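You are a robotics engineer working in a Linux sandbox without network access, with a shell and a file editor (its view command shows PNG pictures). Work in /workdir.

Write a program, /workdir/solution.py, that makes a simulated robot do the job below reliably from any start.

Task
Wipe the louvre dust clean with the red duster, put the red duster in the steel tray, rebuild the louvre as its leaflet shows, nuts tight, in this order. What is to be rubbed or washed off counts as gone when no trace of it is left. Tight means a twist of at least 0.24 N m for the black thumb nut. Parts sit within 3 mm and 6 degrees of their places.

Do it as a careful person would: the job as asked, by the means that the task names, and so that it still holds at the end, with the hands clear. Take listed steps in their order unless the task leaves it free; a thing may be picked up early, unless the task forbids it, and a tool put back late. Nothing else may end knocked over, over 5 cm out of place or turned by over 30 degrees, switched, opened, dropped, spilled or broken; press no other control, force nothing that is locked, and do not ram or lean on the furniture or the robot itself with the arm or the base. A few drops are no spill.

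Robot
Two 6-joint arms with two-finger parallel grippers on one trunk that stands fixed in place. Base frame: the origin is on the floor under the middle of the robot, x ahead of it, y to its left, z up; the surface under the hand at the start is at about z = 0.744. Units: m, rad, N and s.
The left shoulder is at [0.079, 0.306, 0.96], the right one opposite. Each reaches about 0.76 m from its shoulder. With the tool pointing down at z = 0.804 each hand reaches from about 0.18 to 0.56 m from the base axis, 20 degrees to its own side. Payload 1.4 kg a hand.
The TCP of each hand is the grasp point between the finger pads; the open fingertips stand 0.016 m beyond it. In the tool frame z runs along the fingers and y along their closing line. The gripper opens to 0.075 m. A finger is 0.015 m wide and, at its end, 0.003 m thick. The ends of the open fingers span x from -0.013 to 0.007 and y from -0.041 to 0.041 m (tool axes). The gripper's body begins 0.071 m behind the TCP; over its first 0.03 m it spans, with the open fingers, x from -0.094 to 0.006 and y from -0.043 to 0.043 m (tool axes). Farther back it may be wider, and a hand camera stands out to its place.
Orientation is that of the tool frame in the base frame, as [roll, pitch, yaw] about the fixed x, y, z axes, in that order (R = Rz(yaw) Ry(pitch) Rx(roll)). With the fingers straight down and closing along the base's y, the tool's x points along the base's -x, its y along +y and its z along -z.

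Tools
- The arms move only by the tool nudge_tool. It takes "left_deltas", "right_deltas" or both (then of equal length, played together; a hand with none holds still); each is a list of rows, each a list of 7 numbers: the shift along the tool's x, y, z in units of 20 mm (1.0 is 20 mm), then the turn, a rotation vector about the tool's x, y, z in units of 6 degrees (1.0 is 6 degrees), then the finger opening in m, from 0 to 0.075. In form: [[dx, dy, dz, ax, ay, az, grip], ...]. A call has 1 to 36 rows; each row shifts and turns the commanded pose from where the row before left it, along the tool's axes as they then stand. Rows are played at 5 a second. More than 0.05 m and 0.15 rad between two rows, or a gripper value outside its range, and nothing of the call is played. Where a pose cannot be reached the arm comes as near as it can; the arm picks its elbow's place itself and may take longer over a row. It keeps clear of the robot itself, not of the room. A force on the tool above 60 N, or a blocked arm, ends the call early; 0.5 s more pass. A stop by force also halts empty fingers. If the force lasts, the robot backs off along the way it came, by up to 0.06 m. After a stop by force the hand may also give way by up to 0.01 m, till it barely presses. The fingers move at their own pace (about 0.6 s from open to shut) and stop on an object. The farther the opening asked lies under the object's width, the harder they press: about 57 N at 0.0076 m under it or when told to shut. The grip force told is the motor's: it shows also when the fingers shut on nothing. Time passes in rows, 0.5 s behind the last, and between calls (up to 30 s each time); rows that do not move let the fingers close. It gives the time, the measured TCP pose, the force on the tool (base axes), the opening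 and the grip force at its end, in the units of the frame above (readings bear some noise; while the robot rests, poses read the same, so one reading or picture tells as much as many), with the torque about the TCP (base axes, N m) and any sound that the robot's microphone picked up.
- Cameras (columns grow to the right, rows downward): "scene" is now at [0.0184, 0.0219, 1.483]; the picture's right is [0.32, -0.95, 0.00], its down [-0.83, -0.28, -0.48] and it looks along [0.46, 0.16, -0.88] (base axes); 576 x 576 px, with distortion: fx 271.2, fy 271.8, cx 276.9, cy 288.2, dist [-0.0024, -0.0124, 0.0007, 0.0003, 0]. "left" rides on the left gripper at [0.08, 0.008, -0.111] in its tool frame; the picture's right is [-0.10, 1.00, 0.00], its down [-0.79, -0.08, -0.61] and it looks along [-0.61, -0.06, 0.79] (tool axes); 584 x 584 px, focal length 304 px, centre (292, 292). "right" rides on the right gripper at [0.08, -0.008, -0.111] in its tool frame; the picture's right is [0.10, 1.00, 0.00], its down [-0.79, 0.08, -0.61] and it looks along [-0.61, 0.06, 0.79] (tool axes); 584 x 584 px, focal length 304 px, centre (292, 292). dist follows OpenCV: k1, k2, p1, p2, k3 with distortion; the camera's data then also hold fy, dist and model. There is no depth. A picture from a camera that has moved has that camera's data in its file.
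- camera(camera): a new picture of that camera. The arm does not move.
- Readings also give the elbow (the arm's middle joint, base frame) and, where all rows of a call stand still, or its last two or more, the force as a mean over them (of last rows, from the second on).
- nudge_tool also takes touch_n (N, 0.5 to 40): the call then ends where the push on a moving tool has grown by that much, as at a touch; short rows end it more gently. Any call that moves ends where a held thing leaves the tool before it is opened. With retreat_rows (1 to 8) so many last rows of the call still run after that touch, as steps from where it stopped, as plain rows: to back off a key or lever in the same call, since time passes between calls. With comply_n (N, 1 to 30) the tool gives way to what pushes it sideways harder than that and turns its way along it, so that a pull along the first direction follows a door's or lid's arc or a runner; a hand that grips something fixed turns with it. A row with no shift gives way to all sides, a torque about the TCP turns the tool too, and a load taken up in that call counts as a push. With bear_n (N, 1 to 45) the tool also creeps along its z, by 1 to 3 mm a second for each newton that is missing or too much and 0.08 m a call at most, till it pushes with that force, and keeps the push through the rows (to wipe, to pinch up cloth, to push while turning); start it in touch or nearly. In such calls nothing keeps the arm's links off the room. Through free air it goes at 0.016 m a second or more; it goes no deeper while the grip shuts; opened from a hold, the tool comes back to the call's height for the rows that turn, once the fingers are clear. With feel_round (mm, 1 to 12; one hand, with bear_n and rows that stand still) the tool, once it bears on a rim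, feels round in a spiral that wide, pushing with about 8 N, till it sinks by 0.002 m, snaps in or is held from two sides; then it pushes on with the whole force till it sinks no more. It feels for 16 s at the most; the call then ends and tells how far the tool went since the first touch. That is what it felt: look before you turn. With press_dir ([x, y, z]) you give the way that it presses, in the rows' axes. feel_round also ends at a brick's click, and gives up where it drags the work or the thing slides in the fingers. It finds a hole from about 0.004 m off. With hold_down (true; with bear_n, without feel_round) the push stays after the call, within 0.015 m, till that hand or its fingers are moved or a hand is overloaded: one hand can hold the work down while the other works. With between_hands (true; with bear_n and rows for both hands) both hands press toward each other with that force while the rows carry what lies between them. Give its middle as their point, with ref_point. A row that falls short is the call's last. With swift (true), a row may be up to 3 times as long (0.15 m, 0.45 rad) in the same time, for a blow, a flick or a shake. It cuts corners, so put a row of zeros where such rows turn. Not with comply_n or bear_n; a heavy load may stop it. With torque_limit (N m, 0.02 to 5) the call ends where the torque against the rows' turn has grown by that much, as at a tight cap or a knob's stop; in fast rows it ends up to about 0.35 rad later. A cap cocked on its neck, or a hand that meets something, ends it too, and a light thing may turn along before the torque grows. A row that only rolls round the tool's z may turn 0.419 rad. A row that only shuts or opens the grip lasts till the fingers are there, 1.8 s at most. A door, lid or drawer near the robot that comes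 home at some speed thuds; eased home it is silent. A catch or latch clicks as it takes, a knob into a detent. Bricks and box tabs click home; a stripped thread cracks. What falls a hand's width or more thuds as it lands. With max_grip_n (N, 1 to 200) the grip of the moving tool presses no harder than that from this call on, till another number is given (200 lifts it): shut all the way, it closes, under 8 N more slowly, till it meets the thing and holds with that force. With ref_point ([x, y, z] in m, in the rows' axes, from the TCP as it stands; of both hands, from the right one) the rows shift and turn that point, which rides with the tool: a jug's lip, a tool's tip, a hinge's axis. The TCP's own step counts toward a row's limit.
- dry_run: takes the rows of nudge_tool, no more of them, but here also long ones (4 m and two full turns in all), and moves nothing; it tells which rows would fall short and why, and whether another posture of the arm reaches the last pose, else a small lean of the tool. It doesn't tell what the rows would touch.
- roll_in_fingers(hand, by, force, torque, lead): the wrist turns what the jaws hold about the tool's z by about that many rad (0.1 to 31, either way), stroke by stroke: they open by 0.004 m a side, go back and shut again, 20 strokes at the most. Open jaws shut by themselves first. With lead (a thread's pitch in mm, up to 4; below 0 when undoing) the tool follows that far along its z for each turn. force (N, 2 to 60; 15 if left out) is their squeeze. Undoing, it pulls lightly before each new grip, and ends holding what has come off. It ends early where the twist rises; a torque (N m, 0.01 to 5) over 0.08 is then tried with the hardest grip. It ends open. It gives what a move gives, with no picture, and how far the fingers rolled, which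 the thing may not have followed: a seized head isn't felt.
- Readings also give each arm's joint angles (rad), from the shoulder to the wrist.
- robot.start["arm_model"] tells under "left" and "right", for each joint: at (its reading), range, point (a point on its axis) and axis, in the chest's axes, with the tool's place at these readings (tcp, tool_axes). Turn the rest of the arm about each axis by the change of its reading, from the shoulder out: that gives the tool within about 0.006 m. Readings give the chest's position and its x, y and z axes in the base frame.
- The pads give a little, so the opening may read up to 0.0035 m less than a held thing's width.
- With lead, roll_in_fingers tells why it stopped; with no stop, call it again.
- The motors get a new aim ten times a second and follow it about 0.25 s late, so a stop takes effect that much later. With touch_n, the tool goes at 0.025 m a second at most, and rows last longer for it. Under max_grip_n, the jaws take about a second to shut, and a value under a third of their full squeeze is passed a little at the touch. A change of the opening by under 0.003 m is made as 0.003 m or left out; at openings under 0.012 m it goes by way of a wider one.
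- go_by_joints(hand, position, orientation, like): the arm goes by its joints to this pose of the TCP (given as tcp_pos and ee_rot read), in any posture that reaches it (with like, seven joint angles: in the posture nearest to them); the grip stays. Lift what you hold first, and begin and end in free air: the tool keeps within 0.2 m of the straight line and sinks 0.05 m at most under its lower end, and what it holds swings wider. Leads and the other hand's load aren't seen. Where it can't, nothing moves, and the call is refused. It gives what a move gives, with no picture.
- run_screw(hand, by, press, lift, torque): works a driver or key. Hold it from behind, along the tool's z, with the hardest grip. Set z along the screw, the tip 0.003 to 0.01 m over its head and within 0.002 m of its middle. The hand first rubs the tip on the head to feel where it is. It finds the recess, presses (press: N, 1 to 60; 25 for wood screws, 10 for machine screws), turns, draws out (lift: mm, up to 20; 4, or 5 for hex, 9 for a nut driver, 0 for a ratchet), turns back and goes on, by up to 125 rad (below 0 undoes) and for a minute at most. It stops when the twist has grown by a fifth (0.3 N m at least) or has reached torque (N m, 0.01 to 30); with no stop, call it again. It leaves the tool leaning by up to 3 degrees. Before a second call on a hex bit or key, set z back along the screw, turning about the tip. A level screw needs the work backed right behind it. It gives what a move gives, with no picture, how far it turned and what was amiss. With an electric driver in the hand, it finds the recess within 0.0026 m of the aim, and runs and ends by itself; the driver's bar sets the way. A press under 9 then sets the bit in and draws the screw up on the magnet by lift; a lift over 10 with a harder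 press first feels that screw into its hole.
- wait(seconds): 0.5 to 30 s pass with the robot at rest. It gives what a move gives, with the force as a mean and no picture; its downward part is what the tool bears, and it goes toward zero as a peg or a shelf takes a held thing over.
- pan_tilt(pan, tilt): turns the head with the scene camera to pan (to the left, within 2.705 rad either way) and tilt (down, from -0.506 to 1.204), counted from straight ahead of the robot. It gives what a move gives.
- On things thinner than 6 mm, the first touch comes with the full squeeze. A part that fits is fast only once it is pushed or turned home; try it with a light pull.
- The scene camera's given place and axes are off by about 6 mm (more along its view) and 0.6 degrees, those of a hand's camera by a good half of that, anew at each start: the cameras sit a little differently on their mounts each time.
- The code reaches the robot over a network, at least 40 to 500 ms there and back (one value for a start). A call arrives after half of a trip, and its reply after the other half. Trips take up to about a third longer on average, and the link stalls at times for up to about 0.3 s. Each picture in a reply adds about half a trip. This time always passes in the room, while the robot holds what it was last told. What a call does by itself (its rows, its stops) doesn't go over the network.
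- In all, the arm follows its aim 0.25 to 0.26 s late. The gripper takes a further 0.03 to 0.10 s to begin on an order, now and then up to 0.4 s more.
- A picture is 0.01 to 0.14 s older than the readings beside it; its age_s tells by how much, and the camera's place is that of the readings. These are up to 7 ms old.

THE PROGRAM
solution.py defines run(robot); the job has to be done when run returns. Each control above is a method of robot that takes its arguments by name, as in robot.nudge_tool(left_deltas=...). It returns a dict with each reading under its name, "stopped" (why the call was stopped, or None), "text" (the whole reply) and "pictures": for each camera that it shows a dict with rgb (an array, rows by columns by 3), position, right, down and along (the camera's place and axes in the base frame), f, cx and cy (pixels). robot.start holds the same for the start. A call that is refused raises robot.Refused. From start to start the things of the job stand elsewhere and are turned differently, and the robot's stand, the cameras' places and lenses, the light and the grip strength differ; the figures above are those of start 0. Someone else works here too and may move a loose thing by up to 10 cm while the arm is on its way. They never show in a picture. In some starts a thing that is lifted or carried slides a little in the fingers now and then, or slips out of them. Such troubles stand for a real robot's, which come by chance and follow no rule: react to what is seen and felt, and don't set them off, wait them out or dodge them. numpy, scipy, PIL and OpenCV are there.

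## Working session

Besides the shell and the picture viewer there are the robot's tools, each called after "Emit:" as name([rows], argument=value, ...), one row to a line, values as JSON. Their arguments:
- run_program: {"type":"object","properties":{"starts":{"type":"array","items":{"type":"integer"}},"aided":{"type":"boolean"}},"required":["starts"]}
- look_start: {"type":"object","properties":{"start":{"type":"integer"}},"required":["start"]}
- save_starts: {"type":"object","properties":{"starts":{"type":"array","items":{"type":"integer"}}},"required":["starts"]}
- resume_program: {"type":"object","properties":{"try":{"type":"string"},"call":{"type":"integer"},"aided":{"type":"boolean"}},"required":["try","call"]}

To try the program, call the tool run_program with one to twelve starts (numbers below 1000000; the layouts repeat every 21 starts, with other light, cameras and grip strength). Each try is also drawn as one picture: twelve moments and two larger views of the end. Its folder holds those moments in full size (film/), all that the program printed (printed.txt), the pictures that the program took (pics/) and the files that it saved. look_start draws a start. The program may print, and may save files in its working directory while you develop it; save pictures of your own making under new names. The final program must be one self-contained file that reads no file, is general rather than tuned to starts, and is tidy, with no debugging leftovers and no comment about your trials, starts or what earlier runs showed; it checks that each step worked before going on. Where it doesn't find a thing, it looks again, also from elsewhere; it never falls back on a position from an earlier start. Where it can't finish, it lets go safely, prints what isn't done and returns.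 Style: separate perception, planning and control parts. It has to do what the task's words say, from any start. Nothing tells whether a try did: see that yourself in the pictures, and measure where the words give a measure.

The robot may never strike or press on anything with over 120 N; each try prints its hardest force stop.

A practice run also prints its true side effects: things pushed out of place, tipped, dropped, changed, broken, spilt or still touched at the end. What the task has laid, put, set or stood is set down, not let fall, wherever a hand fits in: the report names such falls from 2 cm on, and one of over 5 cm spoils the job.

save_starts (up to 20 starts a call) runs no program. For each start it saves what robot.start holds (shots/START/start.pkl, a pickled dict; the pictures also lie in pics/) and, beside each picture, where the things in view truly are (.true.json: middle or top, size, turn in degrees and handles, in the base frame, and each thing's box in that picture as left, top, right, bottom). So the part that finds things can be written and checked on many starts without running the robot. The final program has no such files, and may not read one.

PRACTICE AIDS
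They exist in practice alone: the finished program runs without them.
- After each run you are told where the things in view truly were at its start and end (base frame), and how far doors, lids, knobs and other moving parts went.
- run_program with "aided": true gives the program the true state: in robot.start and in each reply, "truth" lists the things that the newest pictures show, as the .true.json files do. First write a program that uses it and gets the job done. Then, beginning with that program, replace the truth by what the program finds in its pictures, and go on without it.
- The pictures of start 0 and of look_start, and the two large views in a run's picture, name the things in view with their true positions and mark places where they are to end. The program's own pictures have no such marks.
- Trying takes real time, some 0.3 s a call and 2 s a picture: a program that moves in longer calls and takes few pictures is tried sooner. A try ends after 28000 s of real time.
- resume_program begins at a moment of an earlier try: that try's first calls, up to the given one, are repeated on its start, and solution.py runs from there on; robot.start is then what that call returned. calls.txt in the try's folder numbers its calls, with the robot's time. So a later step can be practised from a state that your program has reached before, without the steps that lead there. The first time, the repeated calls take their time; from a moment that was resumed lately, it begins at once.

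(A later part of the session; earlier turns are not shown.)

View /workdir/v/a.png

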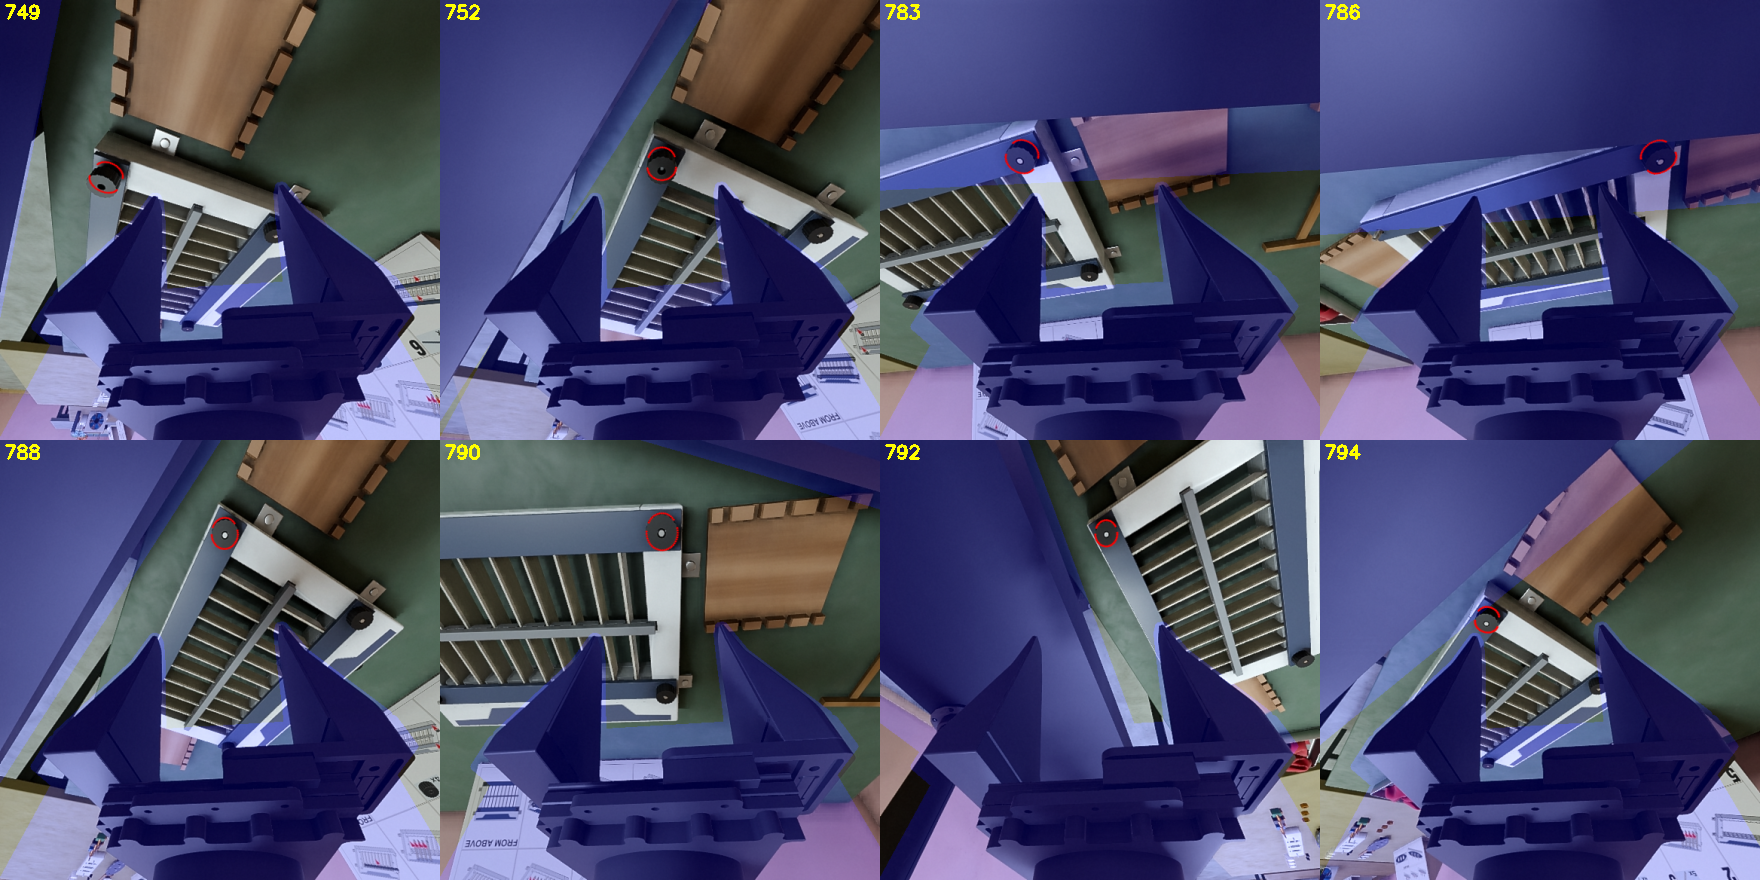

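```bash
cd /workdir && sed -n '/^class Box/,/^class [A-Z]/p' src/*.py | head -50; cat dev/t36.py; cat stp; for r in 023 027 031; do echo $r; ./sm $r | grep -o '![a-z ]*' | sort | uniq -c; done
```

```text
class Box:
    """A block that hangs below the middle of its top face."""

    def __init__(self, place, size):
        self.middle, self.half = place @ pose([0, 0, -size[2] / 2]), np.asarray(size) / 2

    @classmethod
    def between(cls, u0, u1, v0, v1, z0, z1):
        return cls(pose([(u0 + u1) / 2, (v0 + v1) / 2, z1]), (u1 - u0, v1 - v0, z1 - z0))

    @classmethod
    def round_line(cls, a, b, radius):
        along = (a - b) / norm(a - b)
        axes = rot_about(2, np.arctan2(along[1], along[0])) @ rot_about(1, np.arccos(np.clip(along[2], -1, 1)))
        return cls(pose(a + radius * along, axes), (2 * radius, 2 * radius, norm(a - b) + 2 * radius))

    def local(self, points):
        return (points - place_of(self.middle)) @ self.middle[:3, :3]

    def distance(self, points):
        beyond = np.abs(self.local(points)) - self.half
        return norm(np.maximum(beyond, 0)) + np.minimum(beyond.max(-1), 0)

    def hides(self, points, eye):
        start = self.local(eye)
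        way = self.local(points) - start + 1e-12
        near, far = (-self.half - start) / way, (self.half - start) / way
        enters, leaves = np.minimum(near, far).max(-1), np.maximum(near, far).min(-1)
        return (enters < leaves) & (enters < 1) & (leaves > 0)

    def corners(self, margin=0.0):
        return apply(self.middle, np.array(list(itertools.product((-1, 1), repeat=3))) * (self.half + margin))


class Shape:
"""poise and insertion statistics"""
import glob,re,sys,numpy as np,collections
np.set_printoptions(precision=1,suppress=True,linewidth=200)
D=collections.defaultdict(list);num=lambda s:[float(x) for x in re.findall(r'-?\d+\.?\d*',s)]
for f in sorted(glob.glob('/workdir/keep/'+sys.argv[1]+'/log.txt')):
    P=None
    for l in open(f):
        m=re.match(r'\[(\d+)\] +(.*)',l)
        if not m: continue
        n,t=int(m[1]),m[2]
        if t.startswith('pic'): yaw=np.radians(num(t.split('yaw')[1])[0]);n0=n
        if t.startswith('held'): dz=(num(t.split('true')[1])[2]-num(t.split('mine')[1])[2]) if "'true'," in t else np.nan
        if t.startswith('poise'): P=num(t);comb=0;calls=n-n0
        if t.startswith('comb'): comb+=1
        if t.startswith('in ') and 'tray' not in t:
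            c,s=np.cos(yaw),np.sin(yaw);D[t.split()[2]].append([c*P[1]+s*P[2],-s*P[1]+c*P[2],P[3],calls,comb,'True' in t,num(t.split('[')[1])[2],dz if abs(dz)<12 else np.nan])
for k,A in D.items():
    A=np.array(A);print(k,len(A),'mean',np.nanmean(A,0),'sd',np.nanstd(A,0),'combs',np.bincount(A[:,4].astype(int)),'fail',(A[:,5]==0).sum());print('   z',np.percentile(A[A[:,5]==1,6],[0,10,25,50,75,90,95,100]))
A=np.array(D['rip']);print(np.sort(A[:,6]))
#!/usr/bin/env python
"""stp run pattern: compact log of the steps whose name matches"""
import re,sys,glob,subprocess
for d in sorted(glob.glob('/workdir/runs/%s*'%sys.argv[1])):
    cs=[(int(m[1]),m[2]) for l in open(d+'/log.txt') if (m:=re.match(r'\[(\d+)\] === CHECKPOINT (.*) t ',l))]+[(9999,'')]
    for (a,n),(b,_) in zip(cs,cs[1:]):
        if re.search(sys.argv[2],n):
            o=subprocess.run(['/workdir/st',d.split('/')[-1],str(a+1),str(b)],capture_output=True,text=True).stdout
            o=re.sub(r'poise \[[^]]*\] ','',o);o=re.sub(r' mine \[[^]]*\]','',o) if len(sys.argv)<4 else o
            o=re.sub(r'\[\S+ \S+ \S+\] yaw \S+ tilt (\S+) roll (\S+) +(\|[^f]*)fingers \S+ \S+ \n',r't\1 r\2',o)
            print(re.sub(r'== \d+_start','',o).replace('\n',' ').replace('True','+').replace('False','NO').replace('  ',' '))
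023
      1 !left arm stopped
      1 !nohand vane
      2 !nut nogo
      2 !strip nogo
      2 !tie bar unseen
      1 !vane nogo
027
      1 !
      1 !a nut cannot be drawn withi
      1 !duster does not lie inside
      1 !fingers did not get nut
      1 !fingers did not get tie bar
      1 !no hand reaches there with
      1 !no strip is to be found
      4 !nohand nut
      1 !nohand vane
      1 !nut does not come to hand
      3 !nut is not where it was see
      1 !nut nogo
      1 !nut unseen
      2 !strip nogo
      2 !strip unseen
      1 !tie bar nogo
      2 !tie bar unseen
      1 !vane nogo
031
      1 !duster does not lie inside
      1 !fingers did not get nut
      6 !nut has not come down tight
      2 !nut is not where it was see
      5 !nut nogo
      1 !strip nogo
      2 !tie bar nogo
      3 !tie bar unseen
      4 !vane nogo
      5 !vane unseen
```

```bash
cd /workdir && for r in '02[37]*' '031*'; do python dev/t36.py "$r" | head -8; done; ./lg 031_start76 226 330 | grep -v " press" | cut -c1-190
```

```text
ane 180 mean [-0.6  0.1 -1.   4.7  0.1  1.  11.4 -0. ] sd [0.6 0.6 0.8 2.3 0.4 0.1 1.2 0.9] combs [168   8   4] fail 2
   z [ 8.8 10.1 10.9 11.3 11.8 12.3 12.8 14.6]
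bar 26 mean [-0.5  0.1 -1.3  8.6  1.2  0.9  2.7 -1.4] sd [1.  1.4 1.6 2.8 0.8 0.3 2.4 1.5] combs [ 7  8 11] fail 2
   z [-0.4  0.2  0.7  1.6  4.2  5.7  6.   6.1]
rip 47 mean [-1.1 -0.8 -2.7  9.8  0.6  0.9 10.8 -3.1] sd [1.5 1.3 2.  4.  0.7 0.2 5.3 2.4] combs [26 16  5] fail 3
   z [ 4.9  7.2  8.5  8.9 10.2 14.1 14.6 15.1]
nut 69 mean [-0.6 -0.  -0.8  6.5  0.4  0.9  5.9  0. ] sd [0.6 0.4 0.9 2.8 0.5 0.2 2.1 0.7] combs [42 27] fail 4
   z [-0.1  4.7  5.1  5.4  5.9  6.3  6.6 11.3]
ane 124 mean [-0.1 -0.  -0.1  3.8  0.3  0.9 13.5 -0.3] sd [0.6 0.5 1.  1.7 0.7 0.3 3.3 1.3] combs [102   7  15] fail 11
   z [ 9.7 11.  11.6 12.3 13.1 14.9 15.6 19.4]
bar 18 mean [-0.2  0.  -0.2  6.8  1.2  0.8  3.4 -0.6] sd [0.4 0.7 0.7 3.  0.8 0.4 2.5 1.5] combs [4 7 7] fail 3
   z [0.5 1.1 1.3 2.2 3.2 4.6 5.  5.5]
rip 26 mean [-0.3 -0.  -0.3  7.4  0.2  1.   8.1 -3.2] sd [0.8 0.5 0.9 4.3 0.4 0.  1.4 1.3] combs [22  4] fail 0
   z [ 5.   5.8  7.4  8.4  8.8  9.6  9.8 10.8]
nut 55 mean [-0.1  0.   0.1  5.6  0.4  0.9  6.4 -0.2] sd [0.6 0.4 1.  2.4 0.5 0.3 2.5 0.9] combs [33 22] fail 7
   z [ 4.2  4.8  5.2  5.8  6.2  7.   7.9 11.2]

226  seen [0.1 0.5]
226 sits True ['true' ([2 -25.5 -13.0] 0)]
226 == fitting vane 7 t 427.7 real 880
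229 stock vane(-55-256) vane(-56-282) vane(-57-308) [1 1 2 3 1 4]
229 grasp right 1.62 [-25.6 -256.5 -6.2] yaw -1.9 tilt -0.0 roll 0.0 -> [29.5 -56 -3] yaw -0.0 tilt -0.0 roll 0.0 |[-2.2 0.6 -0.6] 1.7
233 fingers 0.0032 51.4
238 held True fit 42/62/150 [0.2 -0.1 0 -0.1 -0.1 -0] ['true' ([17.7 -56.6 22.0] 4)] mine [31.8 -58.2 24.7 0.2]
242  poise [-0.2 0.2 -0.6 2.1] |[-5.2 0.7 10] 8.9
243 comb 4.0 |[-1.2 -0.5 10.6] 6.8
246 comb 7.0 |[0.4 0.6 5.9] 6.1 |[0.9 0.6 -0.5] 0.5
252  SLID vane [-1 3 2] tilt 4 h 6 |[1.7 5.1 -0.3] 1.4 |[0.2 0.2 -0.4] 0.9
253 caught False
253 in False ane [0.1 0.3 18.6]
253 TROUBLE the vane does not go into its seat |[1.4 0.2 -2.6] -0.6
258 held True fit 41/62/150 [0 0.1 0 -0.2 0 0.1] ['true' ([-1.1 -52.3 23.0] 2)] mine [14.4 -53.7 23.4 0.1]
259  SLID vane [2 -4 -3] tilt 2 h 34
262  poise [0.2 0 0.2 -1.3] |[-0.8 0 10.6] 6.9
263 comb 4.0 |[-1.1 0.4 9.6] 5.4
266 comb 7.0 |[0.5 -1.4 8.8] 7.0 |[1.3 0 0.1] -0.2 |[1.2 0.2 0.7] -0.4 |[2.1 -0.7 0.8] 0.2
273 caught False
273 in False ane [2.2 -0.7 22.5]
273 TROUBLE the vane does not go into its seat |[0.9 -0.7 -0.6] -1.5
278 held True fit 39/62/150 [0 0.1 0 -0.2 0 0.1] ['true' ([-1 -53.3 24.0] 2)] mine [14.8 -55 24.3 0]
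280  poise [0 -0.4 -0.4 -0.7] |[-0.9 -0.2 9.6] 6.9
281 comb 4.0
284  SLID vane [-1 1 4] tilt 4 h 6 |[0.4 -0.6 6.7] 4.5
284 comb 7.0 |[0.5 -1.4 4.2] 2.4
288 in True ane [7.5 1.8 16.3]
289  SLID vane [1 -1 4] tilt 10 h -7 |[7.2 1.9 9.6] 7.1 |[6.7 1.7 8.9] 5.3
299  seen [12 6.4]
299 HUNT vane [0 -56 0 0] False ['true' ([-8.1 -53.3 -5.0] 13)]
299 sits False ['true' ([-8.1 -53.3 -5.0] 13)]
299 TROUBLE the vane is not seen down in its seat |[-0.2 0 0.8] -1.7
306  seen [13 7.2]
306 HUNT vane [0 -56 0 0] False ['true' ([-8.1 -53.3 -5.0] 13)]
306 sits False ['true' ([-8.1 -53.3 -5.0] 13)]
309 grasp right 0.14 [-14.8 -55.7 9.4] yaw 0.0 tilt -8.0 roll 0.1 -> [-29.5 -56 -3.2] yaw -0.0 tilt 5.0 roll 0.0 |[-2 -0.7 -1.2] 1.2
313 fingers 0.0032 51.1
318 held True fit 41/55/150 [0.1 0 0 -0.8 -0.1 -0.1] ['true' ([-7.5 -57.3 19.0] 1)] mine [-7.6 -59 21.5 -0.2]
320  poise [0.2 -0.8 0.3 0.4] |[-0.7 -0.7 0.3] 0.5
321 in True ane [-0.7 -0.7 12.4] |[-0.7 -0.6 4.4] 4.3
330  seen [0 0.5]
330 sits True ['true' ([0.1 -54.1 -14.0] 0)]
330 == fitting vane 8 t 634.8 real 1073
```

```bash
cd /workdir && sed -n '/^def by_ends/,/^def \|^class /p' src/30_pictures.py; sed -n '/^def wires/,/^def [a-z]/p' dev/dv.py; python - <<'E'
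import glob,re
num=lambda s:[float(x) for x in re.findall(r'-?\d+\.?\d*',s)]
for f in sorted(glob.glob('/workdir/keep/0[23][0-9]*/log.txt')):
    if '026' in f: continue
    step='';out=[]
    for l in open(f):
        m=re.match(r'\[(\d+)\] +(.*)',l)
        if not m: continue
        t=m[2]
        if 'CHECKPOINT' in t: step=t
        if t.startswith('held') and "'true'," in t and 'vane' in step:
            a,b=num(t.split('true')[1]),num(t.split('mine')[1])
            if abs(a[0]-b[0])>3.5 and abs(a[1]-b[1])<8: out.append((m[1],round(a[0]-b[0],1),'UNSEEN' in t))
    if out: print(f.split('/')[-2],out)
E
```

```text
def by_ends(pictures, part, place, tones, reach):
    """Slides a long part along itself to where its ends and holes stand out most. Also tells how much they do."""
    shifts = span(reach, 0.4 * MM)
    places, scores = place @ pose(np.outer(shifts, [1, 0, 0])), 0
    for picture in pictures:
        ends, marks = part.end_features(apply(inv(place), [picture.eye])[0])
        scores += 2 * np.tanh(sharpness(picture, places, ends, tones) / 30).mean((0, 2))
        for edges in marks:
            rises = np.abs(sharpness(picture, places, edges, ["dark", "bluish"])).max(0)
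            scores += 0.3 * soft(np.median(rises, 1), 3, 14)
    return places[(scores - 0.2 * np.abs(shifts) / reach).argmax()], scores.max() / len(pictures)


def spread(turn, shift):
def wires(img,pic,lines,col=(255,0,0),sc=1):
    for L in lines: cv2.polylines(img,[(((pic.project(np.array(L))+.5)*sc-.5)*16).astype(np.int32)],False,col,1,cv2.LINE_AA,4)
    return img
def boxlines(b):
020_start12 [('301', -4.0, False), ('322', 3.5, False), ('421', -3.6, False), ('546', -4.1, False)]
020_start4 [('287', 4.6, False)]
022_start28 [('97', -33.8, False), ('195', 3.9, False)]
022_start31 [('392', 3.8, False), ('434', 6.9, False)]
027_start49 [('127', -3.8, False), ('157', -5.5, False)]
031_start34 [('252', -13.9, False)]
031_start49 [('125', 5.0, False), ('231', -18.9, False), ('249', -19.0, False), ('270', -19.8, False), ('290', -20.9, False), ('308', -20.7, False)]
031_start76 [('238', -14.1, False), ('258', -15.5, False), ('278', -15.8, False), ('342', -15.9, False), ('363', -15.9, False), ('383', -16.6, False), ('401', -16.8, False), ('419', -16.8, False)]
```

```bash
cd /workdir/dev && python - <<'E'
from dv import *
import re
num=lambda s:[float(x) for x in re.findall(r'-?\d+\.?\d*',s)]
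ims=[]
for run,ns in (('031_start76',(229,238)),('031_start49',(222,231)),('031_start34',(243,252))):
    log={int(m[1]):m[2] for l in open(f'/workdir/runs/{run}/log.txt') if (m:=re.match(r'\[(\d+)\] +(held.*)',l))}
    pics=data(run)['pics']
    for i,r in enumerate(pics):
        if r['n'] in ns:
            p=getpic(run,r);im=canvas(p)
            if r['n'] in log:
                b=num(log[r['n']].split('mine')[1]);T=flat_pose(b[0]/1e3,b[1]/1e3,b[2]/1e3+0.013,b[3]*DEG);wires(im,p,boxlines(VANE.box(T)))
            else:
                for n,T,f in pics[i+1]['things']:
                    if 'vane' in n and not f: wires(im,p,boxlines(VANE.box(T)))
            ims.append(label(im[:400],f"{run[-2:]} {r['n']}"))
sheet(ims[::2]+ims[1::2],'a',3)
E
```

```text
(no output)
```

View /workdir/v/a.png

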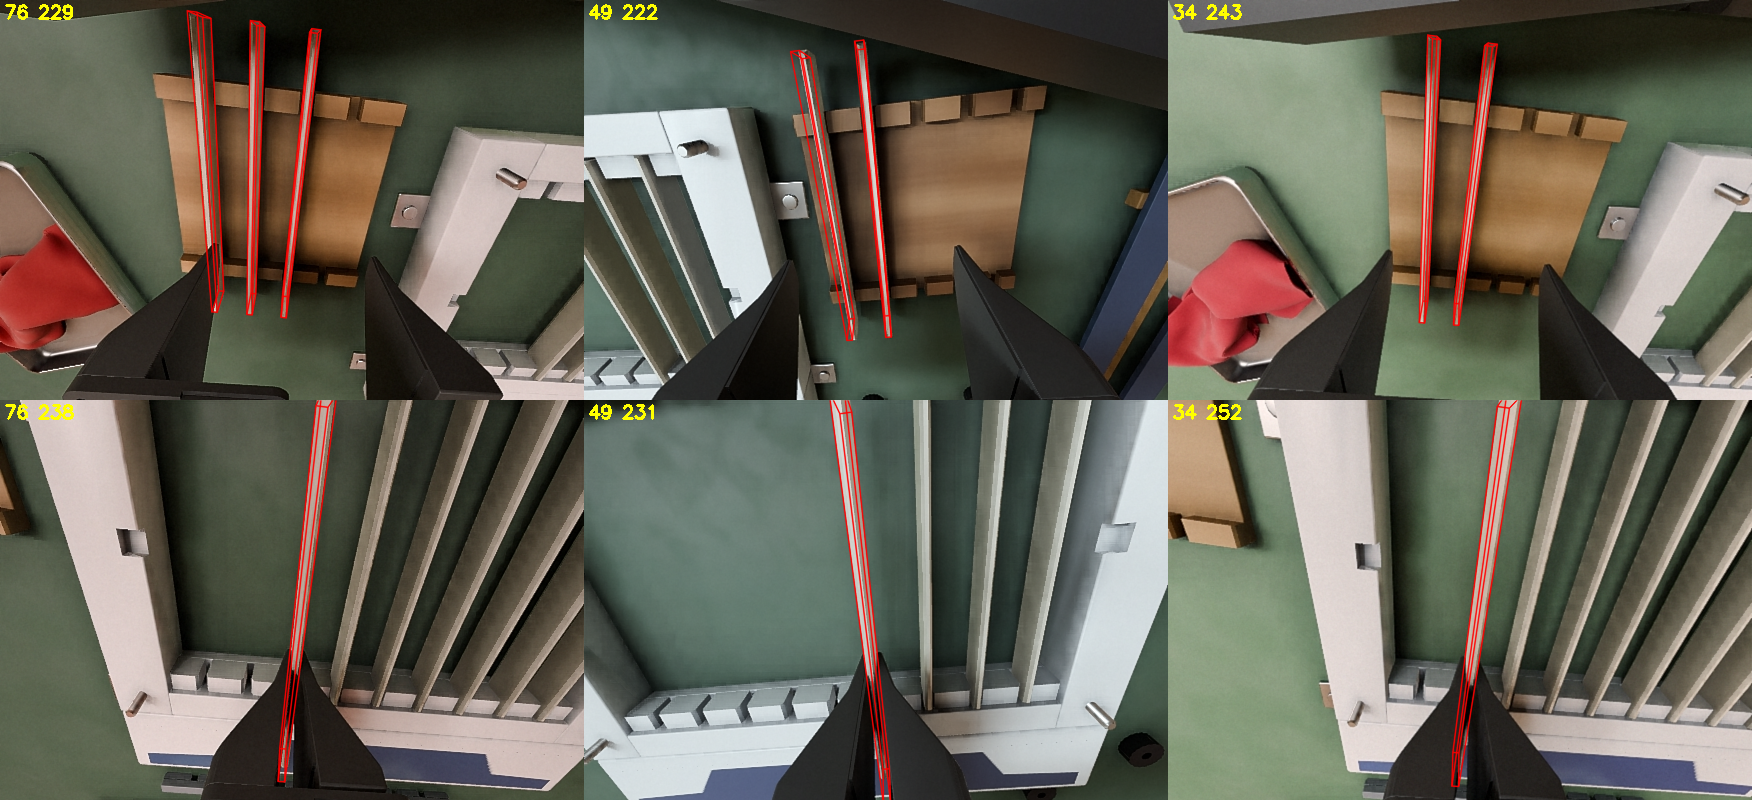

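```bash
cd /workdir && cat src/30_pictures.py | sed -n 1,215p; sed -n '/^def sharpness/,/^def by_ends/p' src/30_pictures.py
```

```text
# ======================================================================================================
# Perception: pictures, and shapes fitted to them
# ======================================================================================================


class Picture:
    """A picture without distortion, its camera's pose, and the pixels that the robot itself covers."""

    def __init__(self, data):
        self.focal = np.array([data["f"], data.get("fy", data["f"])])
        self.centre = np.array([data["cx"], data["cy"]]) - 0.5
        self.raw = np.asarray(data["rgb"], np.float32)
        self.blind = np.zeros(self.raw.shape[:2], np.uint8)
        if data.get("dist") is not None:
            lens = np.array([[self.focal[0], 0, self.centre[0]], [0, self.focal[1], self.centre[1]], [0, 0, 1]])
            self.raw = cv2.undistort(self.raw, lens, np.asarray(data["dist"], float))
            self.blind[self.raw.max(2) == 0] = 1
        axes = Rotation.from_matrix(np.c_[data["right"], data["down"], data["along"]]).as_matrix()
        self.told = self.camera = pose(data["position"], axes)
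        self.balance(np.ones(3))

    def balance(self, white):
        self.rgb = cv2.GaussianBlur(self.raw * (white.mean() / white).astype(np.float32), (0, 0), 0.6)
        self.tones = {}

    def tone(self, name):
        if name not in self.tones:
            self.tones.update({name: TONES[name](*cv2.split(self.rgb))} if name in TONES else colours_of(self))
        return self.tones[name]

    def agreement(self, pixels, normals, tones, blur):
        """From 0 to 1, how well one of the blurred tones rises along the normals at these pixels."""
        blur, agreement = round(float(np.clip(blur, 1.2, 2.5)), 1), 0
        for tone in tones:
            if (tone, blur) not in self.tones:
                slope = np.dstack(np.gradient(cv2.GaussianBlur(self.tone(tone), (0, 0), blur))[::-1])
                self.tones[tone, blur] = slope / np.sqrt((slope ** 2).sum(2, keepdims=True) + 9)
            agreement = np.maximum(agreement, (self.read(self.tones[tone, blur] * (self.blind == 0)[..., None], pixels) * normals).sum(-1))
        return agreement

    def share_of(self, colour, points):
        """How much of a colour there is at those of the points that show; None if few of them do."""
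        seen = self.shows(points)
        return self.read(self.tone(colour), self.project(points[seen])).mean() if seen.mean() > 0.3 else None

    @property
    def eye(self):
        return place_of(self.camera)

    def in_camera(self, points):
        return (points - self.eye) @ self.camera[:3, :3]

    def project(self, points):
        local = self.in_camera(points)
        return local[..., :2] / np.maximum(local[..., 2:], 1e-3) * self.focal + self.centre

    def on_levels(self, pixel, heights):
        ray = self.camera[:3, :3] @ np.r_[(pixel - self.centre) / self.focal, 1]
        return self.eye + np.outer((heights - self.eye[2]) / min(ray[2], -1e-3), ray)

    def normals(self, points, tangents):
        way = self.project(points + tangents * 1e-4) - self.project(points)
        return way[..., ::-1] * [1, -1] / (norm(way)[..., None] + 1e-12)

    @staticmethod
    def read(image, pixels, outside=0):
        flat = np.clip(pixels, -9, 9999).astype(np.float32).reshape(len(pixels), -1, 2)
        values = [cv2.remap(image, rows, None, cv2.INTER_LINEAR, borderValue=outside) for rows in np.array_split(flat, len(flat) // 30000 + 1)]
        return np.concatenate(values).reshape(pixels.shape[:-1] + image.shape[2:])

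    def cover(self, blocks, margin):
        """Marks the pixels behind convex blocks, each given by its corners."""
        for corners in blocks:
            depths = self.in_camera(corners)[:, 2] - 0.015
            ahead, behind = grid(np.flatnonzero(depths > 0), np.flatnonzero(depths <= 0))
            cuts = corners[ahead] + (corners[behind] - corners[ahead]) * (depths[ahead] / (depths[ahead] - depths[behind]))[:, None]
            corners = np.vstack([corners[depths > 0], cuts])
            if len(corners) > 2:
                hull = cv2.convexHull(np.clip(self.project(corners), -30000, 30000).astype(np.int32))
                cv2.fillConvexPoly(self.blind, hull, 1)
                cv2.polylines(self.blind, [hull], True, 1, 2 * margin + 1)

    def without(self, boxes, margin=1):
        """The same picture with these blocks blanked out."""
        other = copy.copy(self)
        other.blind = self.blind.copy()
        other.cover([np.maximum(box.corners(), (-9, -9, TABLE)) for box in boxes], margin)
        return other

    def shows(self, points, screens=()):
        pixels = self.project(points).reshape(-1, 2)
        inside = ((pixels > 3) & (pixels < np.array(self.blind.shape[::-1]) - 4)).all(-1)
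        columns, rows = np.where(inside[:, None], pixels + 0.5, 0).astype(int).T
        seen = (inside & (self.blind[rows, columns] == 0)).reshape(points.shape[:-1])
        seen &= self.in_camera(points)[..., 2] > 0.02
        for box in screens:
            seen &= ~box.hides(points, self.eye)
        return seen


def lightness(r, g, b):
    return 0.4 * r + 0.4 * g + 0.2 * b


TONES = {
    "light": lightness,
    "dark": lambda r, g, b: -16 * np.sqrt(g + 1),
    "bluish": lambda r, g, b: 32 * (np.sqrt(b + 1) - np.sqrt((r + g) / 2 + 1)),
    "yellow": lambda r, g, b: 1.5 * ((r + g) / 2 - b),
    "not green": lambda r, g, b: 40 * (np.sqrt((r + b) / 2 + 1) - np.sqrt(g + 1)),
    "green over red": lambda r, g, b: np.log((g + 6) / (r + 6)),
    "blue over green": lambda r, g, b: np.log((b + 6) / (g + 6)),
}


def soft(value, low, high):
    return np.clip((value - low) / (high - low), 0, 1)


def hue_of(picture):
    return np.dstack([picture.tone("green over red"), picture.tone("blue over green")])


def greenness(picture):
    """How much each pixel has of the hue that the table shows in this picture; grey and other hues have none."""
    hue, points = hue_of(picture), np.stack(grid(np.arange(-0.15, 0.28, 0.01), span(0.6, 0.01), [TABLE]), -1)
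    samples = picture.read(hue, picture.project(points))[picture.shows(points, FRAME_BLOCKS)]
    samples = np.vstack([samples[(samples[:, 0] > 0.02) & (samples[:, 1] < 0.02)], np.tile((0.17, -0.17), (10, 1))])
    own = np.median(samples, 0).astype(np.float32)
    return (hue @ own - np.abs(hue[..., 0] * own[1] - hue[..., 1] * own[0])) / (own @ own)


def colours_of(picture):
    """How much each pixel looks like the table, or like one of the things on it."""
    green_red, blue_green, light = (picture.tone(name) for name in ("green over red", "blue over green", "light"))
    green = greenness(picture)
    table = soft(green, 0.22, 0.55)
    bare = (table > 0.9) & (picture.blind == 0)
    usual = np.percentile(light[bare], 60) if bare.sum() > 500 else 100
    weights = (bare & (light > 0.5 * usual))[::4, ::4]
    total, count = (ndimage.gaussian_filter(image * weights, 10) for image in (light[::4, ::4], np.float32(1)))
    light = light / cv2.resize(((total + 0.02 * usual) / (count + 0.02)).astype(np.float32), light.shape[::-1])
    red = soft(-green_red, 0.45, 0.7) * soft(blue_green, -0.42, -0.3)
    blue = soft(blue_green, 0.07, 0.17) * soft(green_red, -0.15, -0.05)
    wood = soft(-blue_green, 0.22, 0.32) * soft(-green_red, 0.08, 0.18)
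    plain = (1 - table) * soft(-np.hypot(green_red, blue_green), -0.3, -0.2)
    steel = (1 - table) * (1 - red) * (1 - blue)
    black = soft(-light - 0.25 * table, -0.85, -0.55) * (1 - red) * (1 - 0.6 * blue) * (1 - 0.6 * wood)
    gleaming = 0.7 * (1 - table) * soft(-np.hypot(green_red, blue_green), -0.14, -0.09) * soft(-light, -1.25, -1.0)
    return {"table": table, "off table": -60 * soft(green, 0, 0.55), "red": red, "blue": blue, "steel": steel,
            "beige": steel * (1 - wood) * soft(light, 0.7, 2.0), "black": np.maximum(black, gleaming),
            "grey": plain * soft(light, 0.35, 0.6) * soft(green_red, -0.12, -0.05)}


class Fit:
    """A shape laid onto the edges in a picture.

    The shape may move about a pivot, by as much as the covariance of such motions allows.
    """

    TRIALS = np.random.default_rng(0).normal(size=(24000, 6)).clip(-2.2, 2.2) * 1.2
    WEAKEST_EDGE = 4

    def __init__(self, picture, shape, place, covariance, pivot=None, screens=(), tones=None):
        self.picture, self.covariance, self.tones = picture, covariance, tones or shape.tones
        self.start = place if pivot is None else pivot
        self.in_pivot = inv(self.start) @ place
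        points, tangents = shape.outline(apply(inv(place), [picture.eye])[0])
        free = ~np.any([np.zeros(len(points), bool)] + [box.hides(apply(place, points), picture.eye) for box in screens], 0)
        self.points, self.tangents = apply(self.in_pivot, points[free]), tangents[free] @ self.in_pivot[:3, :3].T
        self.total, self.pivot = len(points), self.start
        self.matched = self.seen = 0
        self.information = np.zeros((6, 6))
        if picture.shows(apply(self.start, self.points)).sum() >= 6:
            self.search()

    @property
    def place(self):
        return self.pivot @ self.in_pivot

    @property
    def share(self):
        return self.matched / max(self.seen, 1)

    @property
    def motion(self):
        return untwist(inv(self.start) @ self.pivot)

    def slopes(self, pivot, normals):
        """How far each point moves across its edge, in pixels, for each small motion of the pivot."""
        local = self.picture.in_camera(apply(pivot, self.points))
        scaled = normals * self.picture.focal / np.maximum(local[:, 2:], 1e-3)
        pull = np.c_[scaled, -(scaled * local[:, :2]).sum(1) / np.maximum(local[:, 2], 1e-3)]
        pull = pull @ self.picture.camera[:3, :3].T @ pivot[:3, :3]
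        return np.c_[np.cross(self.points, pull), pull]

    def search(self):
        world = apply(self.start, self.points)
        shown = self.picture.shows(world)
        slopes = self.slopes(self.start, self.picture.normals(world, self.tangents @ self.start[:3, :3].T))[shown]
        doubt = np.sqrt(np.einsum("ni,ij,nj->n", slopes, self.covariance, slopes).mean())
        if doubt < 1.5:
            guesses, radii = [self.start], (4, 3, 2.5)
        else:
            guesses = [self.start] + self.guesses(doubt, slopes)
            radii = (10, 7, 5, 3.5, 2.5, 2.5) if doubt > 10 else (5, 3.5, 2.5, 2.5)
        results = [self.refine(pivot, radii) for pivot in guesses]
        _, self.pivot, self.matched, self.seen, self.information = max(results, key=lambda result: result[0])

    def guesses(self, doubt, slopes):
        """The few motions, out of many tried, that lay the outline best onto the blurred picture."""
        picture = self.picture
        motions = self.TRIALS[:int(np.clip(150 * doubt ** 2, 1500, len(self.TRIALS)))]
def sharpness(picture, places, edges, tones):
    """How abruptly each tone rises across edges, for each of some parallel places; zero where they do not show."""
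    world = apply(places, edges[0])
    normals = picture.normals(world, edges[1] @ places[0, :3, :3].T)
    across = picture.project(world)[:, :, None] + normals[:, :, None] * np.array([1, 2, 5, -1, -2, -5])[:, None]
    return np.array([picture.read(picture.tone(tone), across) @ [1, 1, -0.6, -1, -1, 0.6] for tone in tones]) * picture.shows(world)


def by_ends(pictures, part, place, tones, reach):
```

```bash
cd /workdir/dev && python - <<'E'
from ed import *
sub('30',('''    return np.array([picture.read(picture.tone(tone), across) @ [1, 1, -0.6, -1, -1, 0.6] for tone in tones]) * picture.shows(world)''',
'''    rises = [picture.read(picture.tone(tone), across, np.nan) @ [1, 1, -0.6, -1, -1, 0.6] for tone in tones]
    return np.nan_to_num(rises) * picture.shows(world)'''))
E
cd ..; ./stp 031 bar m | cut -c1-1500
```

```text
100 326 left 3.52 t9.5 r18 337held + fit 53/55/164 [-0.1 -0.4 0 -0.1 0 -0.1] T[-1.7 16.9 23] 1 mine [-2.6 13.5 19 -90.4] |0.5 0.1 4.9 in + bar [0 0.7 3.2] |0.5 -0.4 5.9 seen [-0.3 1.5] sits + T[0.2 2 0] 0 
101 325 right 2.68 t14.8 r-9 334held + fit 27/44/164 [0 -0.1 0 -0.1 0.1 0] T[1.5 -46 17] 0 mine [0.8 -17.2 18.1 89.6] |0.3 0.2 7 comb 4.0 |0.8 -2.4 6.8 in + bar [-1.7 -2.6 3.1] |1.4 -0.5 7.8 |0.8 0 8 seen [1.6 4.1] HUNT tie bar [0 0 8 90] (array([0.7 -28 11.4 -90.2]) array([0.04 0.02 1])) T[1.1 -28 3] 2 sits NO T[1.1 -28 3] 2 ! seen down in its seat seen [1.5 4.2] HUNT tie bar [0 0 8 90] (array([0.5 -28.6 11.7 -90]) array([0.04 0.02 1])) T[1.1 -28 3] 2 sits NO T[1.1 -28 3] 2 381 right 0.46 t8 r-1.2 390held + fit 47/50/164 [0 -0.2 0 -0.3 0 -0] T[-2.2 -16.1 16] 2 mine [-2.1 -15.9 18.1 89.8] |1.1 2.3 9.5 comb 4.0 |0.2 -0.4 6 comb 7.0 |1.1 -2.1 4.5 in + bar [0.7 -1.9 2.5] |1.6 -0.4 5 seen [0.1 1.4] sits + T[0.4 2 0] 0 
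34 328 right 0.49 t10 r0 338held + fit 35/46/164 [0 0.1 0 0 0 -0] T[-1.3 -17 16] 1 mine [-1.9 -17.7 17.2 89.7] |1.4 0.7 10.3 comb 4.0 |-0.2 -0.5 3.6 in + bar [1.5 0.5 1.2] |0.2 0.4 4.8 seen [0 1.3] sits + T[0.8 2.5 1] 0 
46 318 right 3.24 t9.5 r-18 327held + fit 50/51/164 [0 0 0 -0.1 0 0.1] T[-0.7 -16.3 21] 0 mine [-1.1 -15.7 19.4 89.6] |1.8 -1 6.9 comb 4.0 |1 0.5 4.2 in + bar [3.5 -0.9 2.1] |1.4 1.5 3.7 seen [-1 4.1] HUNT tie bar [0 0 8 90] (array([0.1 1.6 12.2 90.2]) array([0.02 -0.01 1])) T[0.7 2.3 4] 2 sits NO T[0.7 2.3 4] 2 ! seen down in its seat seen [-0.9 3.9] HUNT tie bar [0 0 8 90] (array([0.2 1.6 12.2 90.2]) array([0.02 -0.01 1])) T[0.7 2.3 4] 2 sits NO T[0.7 2.3 4] 2 365 right 0.46 t11.3 r-0.8 374held + fit 40/41/164 [0 -0.1 0 0.2 0 -0] T[-1.7 -11.4 17] 1 mine [-1.8 -11.6 19.1 90.2] |0.9 -0.9 10.9 comb 4.0 |1.4 -2.4 11 comb 7.0 |0.1 -1 6.6 in + bar [3.4 -1.1 4.4] |1.3 1.9 7.1 |-0.1 0 6.4 seen [0.1 1.2] sits + T[1.1 0.4 0] 0 
47 321 left 1.82 t0 r0 332held + fit 33/40/164 [0 0.2 0 0.1 -0.1 0.1] T[-0.3 -11.9 20] 1 mine [-0.2 -11.1 19.8 90.1] |1 -1 8.3 comb 4.0 |0.1 -0.9 8.4 comb 7.0 |0.1 -1.8 8.5 in + bar [-0.3 -6.3 5.5] |5.7 -0.5 9.3 |6.1 -1.3 9.1 seen [-0.3 -2.5] sits + T[-1.6 -0.2 3] 43 
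49 498 left 0.46 t10 r0 507held + fit 34/49/164 [-0.1 -0.1 0 0.4 -0.1 -0.1] T[0.7 17.4 16] 1 mine [-0.4 15.9 16.6 -89.5] |-0.2 -1.3 2.8 in + bar [1.4 -0.2 1.1] |0 -1.2 3.7 seen [0.2 2] sits + T[1.8 0.7 0] 0 
54 363 left 2.13 t34.5 r9 373held + fit 59/73/164 [0 0.1 0 0.1 -0.2 0.1] T[-5.1 16.6 16] 0 mine [-4.8 7.8 17.5 -90.1] |3.6 -1.9 10.4 comb 4.0 |0.7 -0.4 10.4 comb 7.0 |5.3 -2.5 10.8 in NO bar [2.9 19.3 9] !s not go into its seat |2.5 -2.3 -0.3  398held + fit 57/71/164 [0 0 0 0.1 0 0.2] T[-6.1 21.9 16] 0 mine [-5.9 13.2 17.1 -90.4] |3.3 -0.8 10.3 comb 4.0 |3.7 -2.1 10.4 comb 7.0 |2 -2.1 10.3 in NO bar [3.2 10 8] !s not go into its seat |-0.1 0.7 -0  423held + fit 65/73/164 [0 0 0 0.4 0.1 0.1] T[-39.8 26.4 30] 0 mine [-39.8 25 31.5 -89.9] |-0.3 1.2 2 430 left 0.43 t5 r0.3 439held + fit 33/44/164 [0 0 0 0.3 0 0.1] T[-5 11.5 16] 1 mine [-4 10.3 18.1 -90.5] |1.7 -0.8 9.4 comb 4.0 |-0.2 -2.1 3.7 in + bar [1.4 1.5 2.2] |0.7 -1.5 4.3 seen [0 1.8] sits + T[-0.1 0.4 0] 0 
55 337 right 0.5 t10 r0 346held + fit 46/51/164 [0 -0.1 0 -0.2 0 -0] T[-1.3 -17.3 15] 1 mine [-1.9 -18.5 16.7 89.9] |2.2 0.5 9.5 comb 4.0 |-0.6 -1 4 in + bar [1.8 -0.1 2.2] |0.8 1 4.7 seen [-0.2 1.7] sits + T[0.7 3.2 1] 0 
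58 312 left 3.52 t9.5 r18 321held + fit 27/47/164 [-0.1 -0.2 0 0.2 -0.1 -0] T[-1.5 15.8 19] 1 mine [-2.2 12.1 17.3 -90] |1.3 0.3 7.3 comb 4.0 |0.4 -0.1 7.2 comb 7.0 |1.1 -2 7 in + bar [7.6 6.5 4.8] |4.8 -6.8 8.2 |4.9 -6.4 8.3 seen [-0.1 13] HUNT tie bar [0 0 8 90] (array([6 -6.6 15.6 89.8]) array([-0. 0. 1])) T[5.6 -4.9 7] 0 sits NO T[5.6 -4.9 7] 0 ! seen down in its seat seen [-0.2 13] HUNT tie bar [0 0 8 90] (array([6 -6.7 15.6 89.8]) array([0. -0. 1])) T[5.6 -4.9 7] 0 sits NO T[5.6 -4.9 7] 0 372 left 1.09 t4.9 r0.2 381held + fit 28/54/164 [-0.1 -0.1 0 -0.2 0 -0.1] T[-1.4 13.8 17] 0 mine [-1.9 28.8 18 -90.2] |0.8 0.2 9.1 comb 4.0 |0.1 -0.3 9.4 comb 7.0 |0.2 -0.3 9.5 in NO bar [-4.1 6.3 7.4] !s not go into its seat |-1.4 -0.1 -1.1  398held + fit 25/45/164 [0 -0.1 0 -0.1 -0.1 -0.1] T[-0.5 -2.2 18] 0 mine [-1.3 -4.7 18.4 -90.1] |1 -0.8 9.3 comb 4.0 |0.3 -0.4 3.5 in + bar [-1.4 -0.5 1.8] |-0.3 0.4 4.1 seen [0.1 2] sits + T[0.2 3.8 0] 0 
59 315 right 2.69 t14.8 r-9 324held + fit 39/42/164 [0 0 0 -0.1 0.1 -0] T[-1.3 -14.8 17] 1 mine [-1.4 -13.3 17.7 89.8] |1.5 0.4 2.2 in + bar [0.5 -1.8 0.5] |0.9 1 3.2 seen [0.2 1.2] sits + T[1.5 1.2 0] 0 
76 498 right 0.5 t10 r0 507held + fit 43/47/164 [0 -0.1 0 -0.2 0 -0] T[-0.5 -15.8 16] 1 mine [-1.3 -16.5 17.2 89.9] |2.3 1.2 8.7 comb 4.0 |0.6 -0.7 3.2 in + bar [1.8 -1 1.4] |1.4 1 4.2 seen [0.1 1.2] sits + T[1.7 3.7 1] 0 
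97 331 right 0.49 t10 r0 340held + fit 43/46/164 [0 0 0 -0.1 0 0.1] T[-0.3 -17.4 17] 1 mine [-0.4 -17.1 17.9 89.7] |1.2 0 3 in + bar [0.1 -1.3 1.2] |0.6 0.8 4.1 seen [0.1 1.3] sits + T[1 1 1] 0 
```

```bash
cd /workdir/dev && cat > t41.py <<'E'
"""t41 PART run ns ...: held / stock overlays"""
from dv import *
import re
num=lambda s:[float(x) for x in re.findall(r'-?\d+\.?\d*',s)]
ims=[];P=eval(sys.argv[1])
for run,ns in zip(sys.argv[2::2],sys.argv[3::2]):
    ns=eval(f'[{ns}]');log={int(m[1]):m[2] for l in open(f'/workdir/runs/{run}/log.txt') if (m:=re.match(r'\[(\d+)\] +(held.*)',l))}
    pics=data(run)['pics']
    for i,r in enumerate(pics):
        if r['n'] in ns:
            p=getpic(run,r);im=canvas(p)
            if r['n'] in log:
                b=num(log[r['n']].split('mine')[1]);Ts=[flat_pose(b[0]/1e3,b[1]/1e3,b[2]/1e3+P.size[2]/2,b[3]*DEG)]
            else: Ts=[T for n,T,f in pics[i+1]['things'] if n==P.name]
            for T in Ts: dots(im,p,P.box(T).corners())
            ims.append(label(im[:400],f"{run[-2:]} {r['n']}"))
sheet(ims,'a',3)
E
python - BAR 031_start101 325,334 031_start54 373 031_start58 381 031_start47 356,359 < t41.py; sed -n '/^def dots/,/^def [a-z]/p' dv.py;  sed -n '/^class Part/,$p' ../src/20_shapes.py | sed -n 1,75p
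```

```text
def dots(img,pic,points,col=(255,0,0),sc=1,r=12):
    for u,v in pic.project(points):
        if abs(u)<2000 and abs(v)<2000: cv2.circle(img,(int(((u+.5)*sc-.5)*16),int(((v+.5)*sc-.5)*16)),r,col,-1,cv2.LINE_AA,4)
    return img
def canvas(pic,sc=1,blind=False):
class Part:
    """A loose part. Its origin is the middle of its top face and its x runs along it."""

    def __init__(self, name, tones, size, holes=(), creases=False, stand=()):
        self.name, self.tones, self.size, self.creases = name, tones, np.array(size) * MM, creases
        self.stand = np.array(stand) * MM
        self.rim = ring_of(rectangle(-size[0] / 2, size[0] / 2, -size[1] / 2, size[1] / 2))
        outward = np.c_[circle(1, count=16), np.zeros(16)]
        self.holes = [((radius * outward + (middle, 0, 0)) * MM, np.cross(outward, UP)) for middle, radius in holes]

    def edges(self, eye, creases=False):
        """The block's silhouette, and if asked for, the creases between its top and its long sides."""
        down = -self.size[2] * UP
        shown = [np.cross(b - a, UP) @ (eye - a) > 0 for a, b in self.rim]
        edges = []
        for i, (a, b) in enumerate(self.rim):
            if (creases and i % 2 == 0) or not shown[i]:
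                edges.append((a, b))
            if shown[i]:
                edges.append((a + down, b + down))
            if shown[i] != shown[i - 1]:
                edges.append((a, a + down) if shown[i] else (a + down, a))
        return edges

    def outline(self, eye):
        return tuple(np.vstack(column) for column in zip(along_edges(self.edges(eye, self.creases), 4 * MM, 6), *self.holes))

    def end_features(self, eye):
        """The silhouette at both ends; and the marks near them: holes, and the crease above an end's face."""
        points, tangents = along_edges(self.edges(eye), 4 * MM, 6)
        ends = np.abs(points[:, 0]) > self.size[0] / 2 - 0.006
        creases = [along_edges([(a, b)], 4 * MM, 6) for a, b in self.rim[1::2] if np.cross(b - a, UP) @ (eye - a) > 0]
        return (points[ends], tangents[ends]), self.holes + creases * bool(self.size[2] > 0.01)

    def box(self, place, margin=0.0):
        return Box(raised(place, margin), self.size + 2 * margin)

    def stand_under(self, place):
        """Blocks for the rack that the part stands in; each is given by its x, its top, its length and width."""
        return [Box(place @ pose([x, 0, top]), (length, width, place[2, 3] + top - TABLE)) for x, top, length, width in self.stand]

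    def top(self):
        return np.stack(grid(np.linspace(-0.4, 0.4, 24), (-0.2, 0.2), [0]), -1) * self.size

    def skin(self):
        shares = grid(np.linspace(-0.5, 0.5, int(self.size[0] / 0.015) + 2), (-0.5, 0.5), (0, -1))
        return np.stack(shares, -1) * self.size


class Nut(Part):
    def outline(self, eye):
        """Where a cylinder's side is seen, its outline follows the lower rim, elsewhere the upper one."""
        radius, height = self.size[0] / 2, self.size[2]
        rim = np.c_[circle(radius, count=48), np.zeros(48)]
        faces_eye = (rim[:, :2] * (eye[:2] - rim[:, :2])).sum(1) > 0
        rim[faces_eye, 2] = -height
        keep = (faces_eye == np.roll(faces_eye, 1)) & (faces_eye == np.roll(faces_eye, -1))
        return rim[keep], np.cross(UP, rim[keep]) / radius


def frame_edges():
    half_opening = [(-85.1, -132), (-5.4, -132), (-5.4, -141.4), (5.4, -141.4), (5.4, -132), (85.1, -132)]
    half_band = [(119, -89.8), (141.1, -105.6), (143.5, -155.3), (154.3, -155.3)]
    edges = ring_of(rectangle(-103, 158, -165, 165))
    edges += ring_of((half_opening + [(-u, -v) for u, v in half_opening])[::-1])
    edges += ring_of((half_band + [(u, -v) for u, v in half_band[::-1]])[::-1])
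    sides = np.r_[-132, np.add.outer(SLOTS[::-1] / MM, [-3.56, 3.56]).ravel(), 132].reshape(-1, 2)
    for v0, v1 in sides:
        for tooth, back in ((rectangle(73.7, 82, v0, v1), 1), (rectangle(-82, -73.7, v0, v1), 3)):
            edges += [edge for i, edge in enumerate(ring_of(tooth, -4.3))
                      if i != back and np.abs(np.array(edge)[:, 1]).min() < 130 * MM]
    return edges


FRAME = Shape(["light"], frame_edges(), 5 * MM, 2)
```

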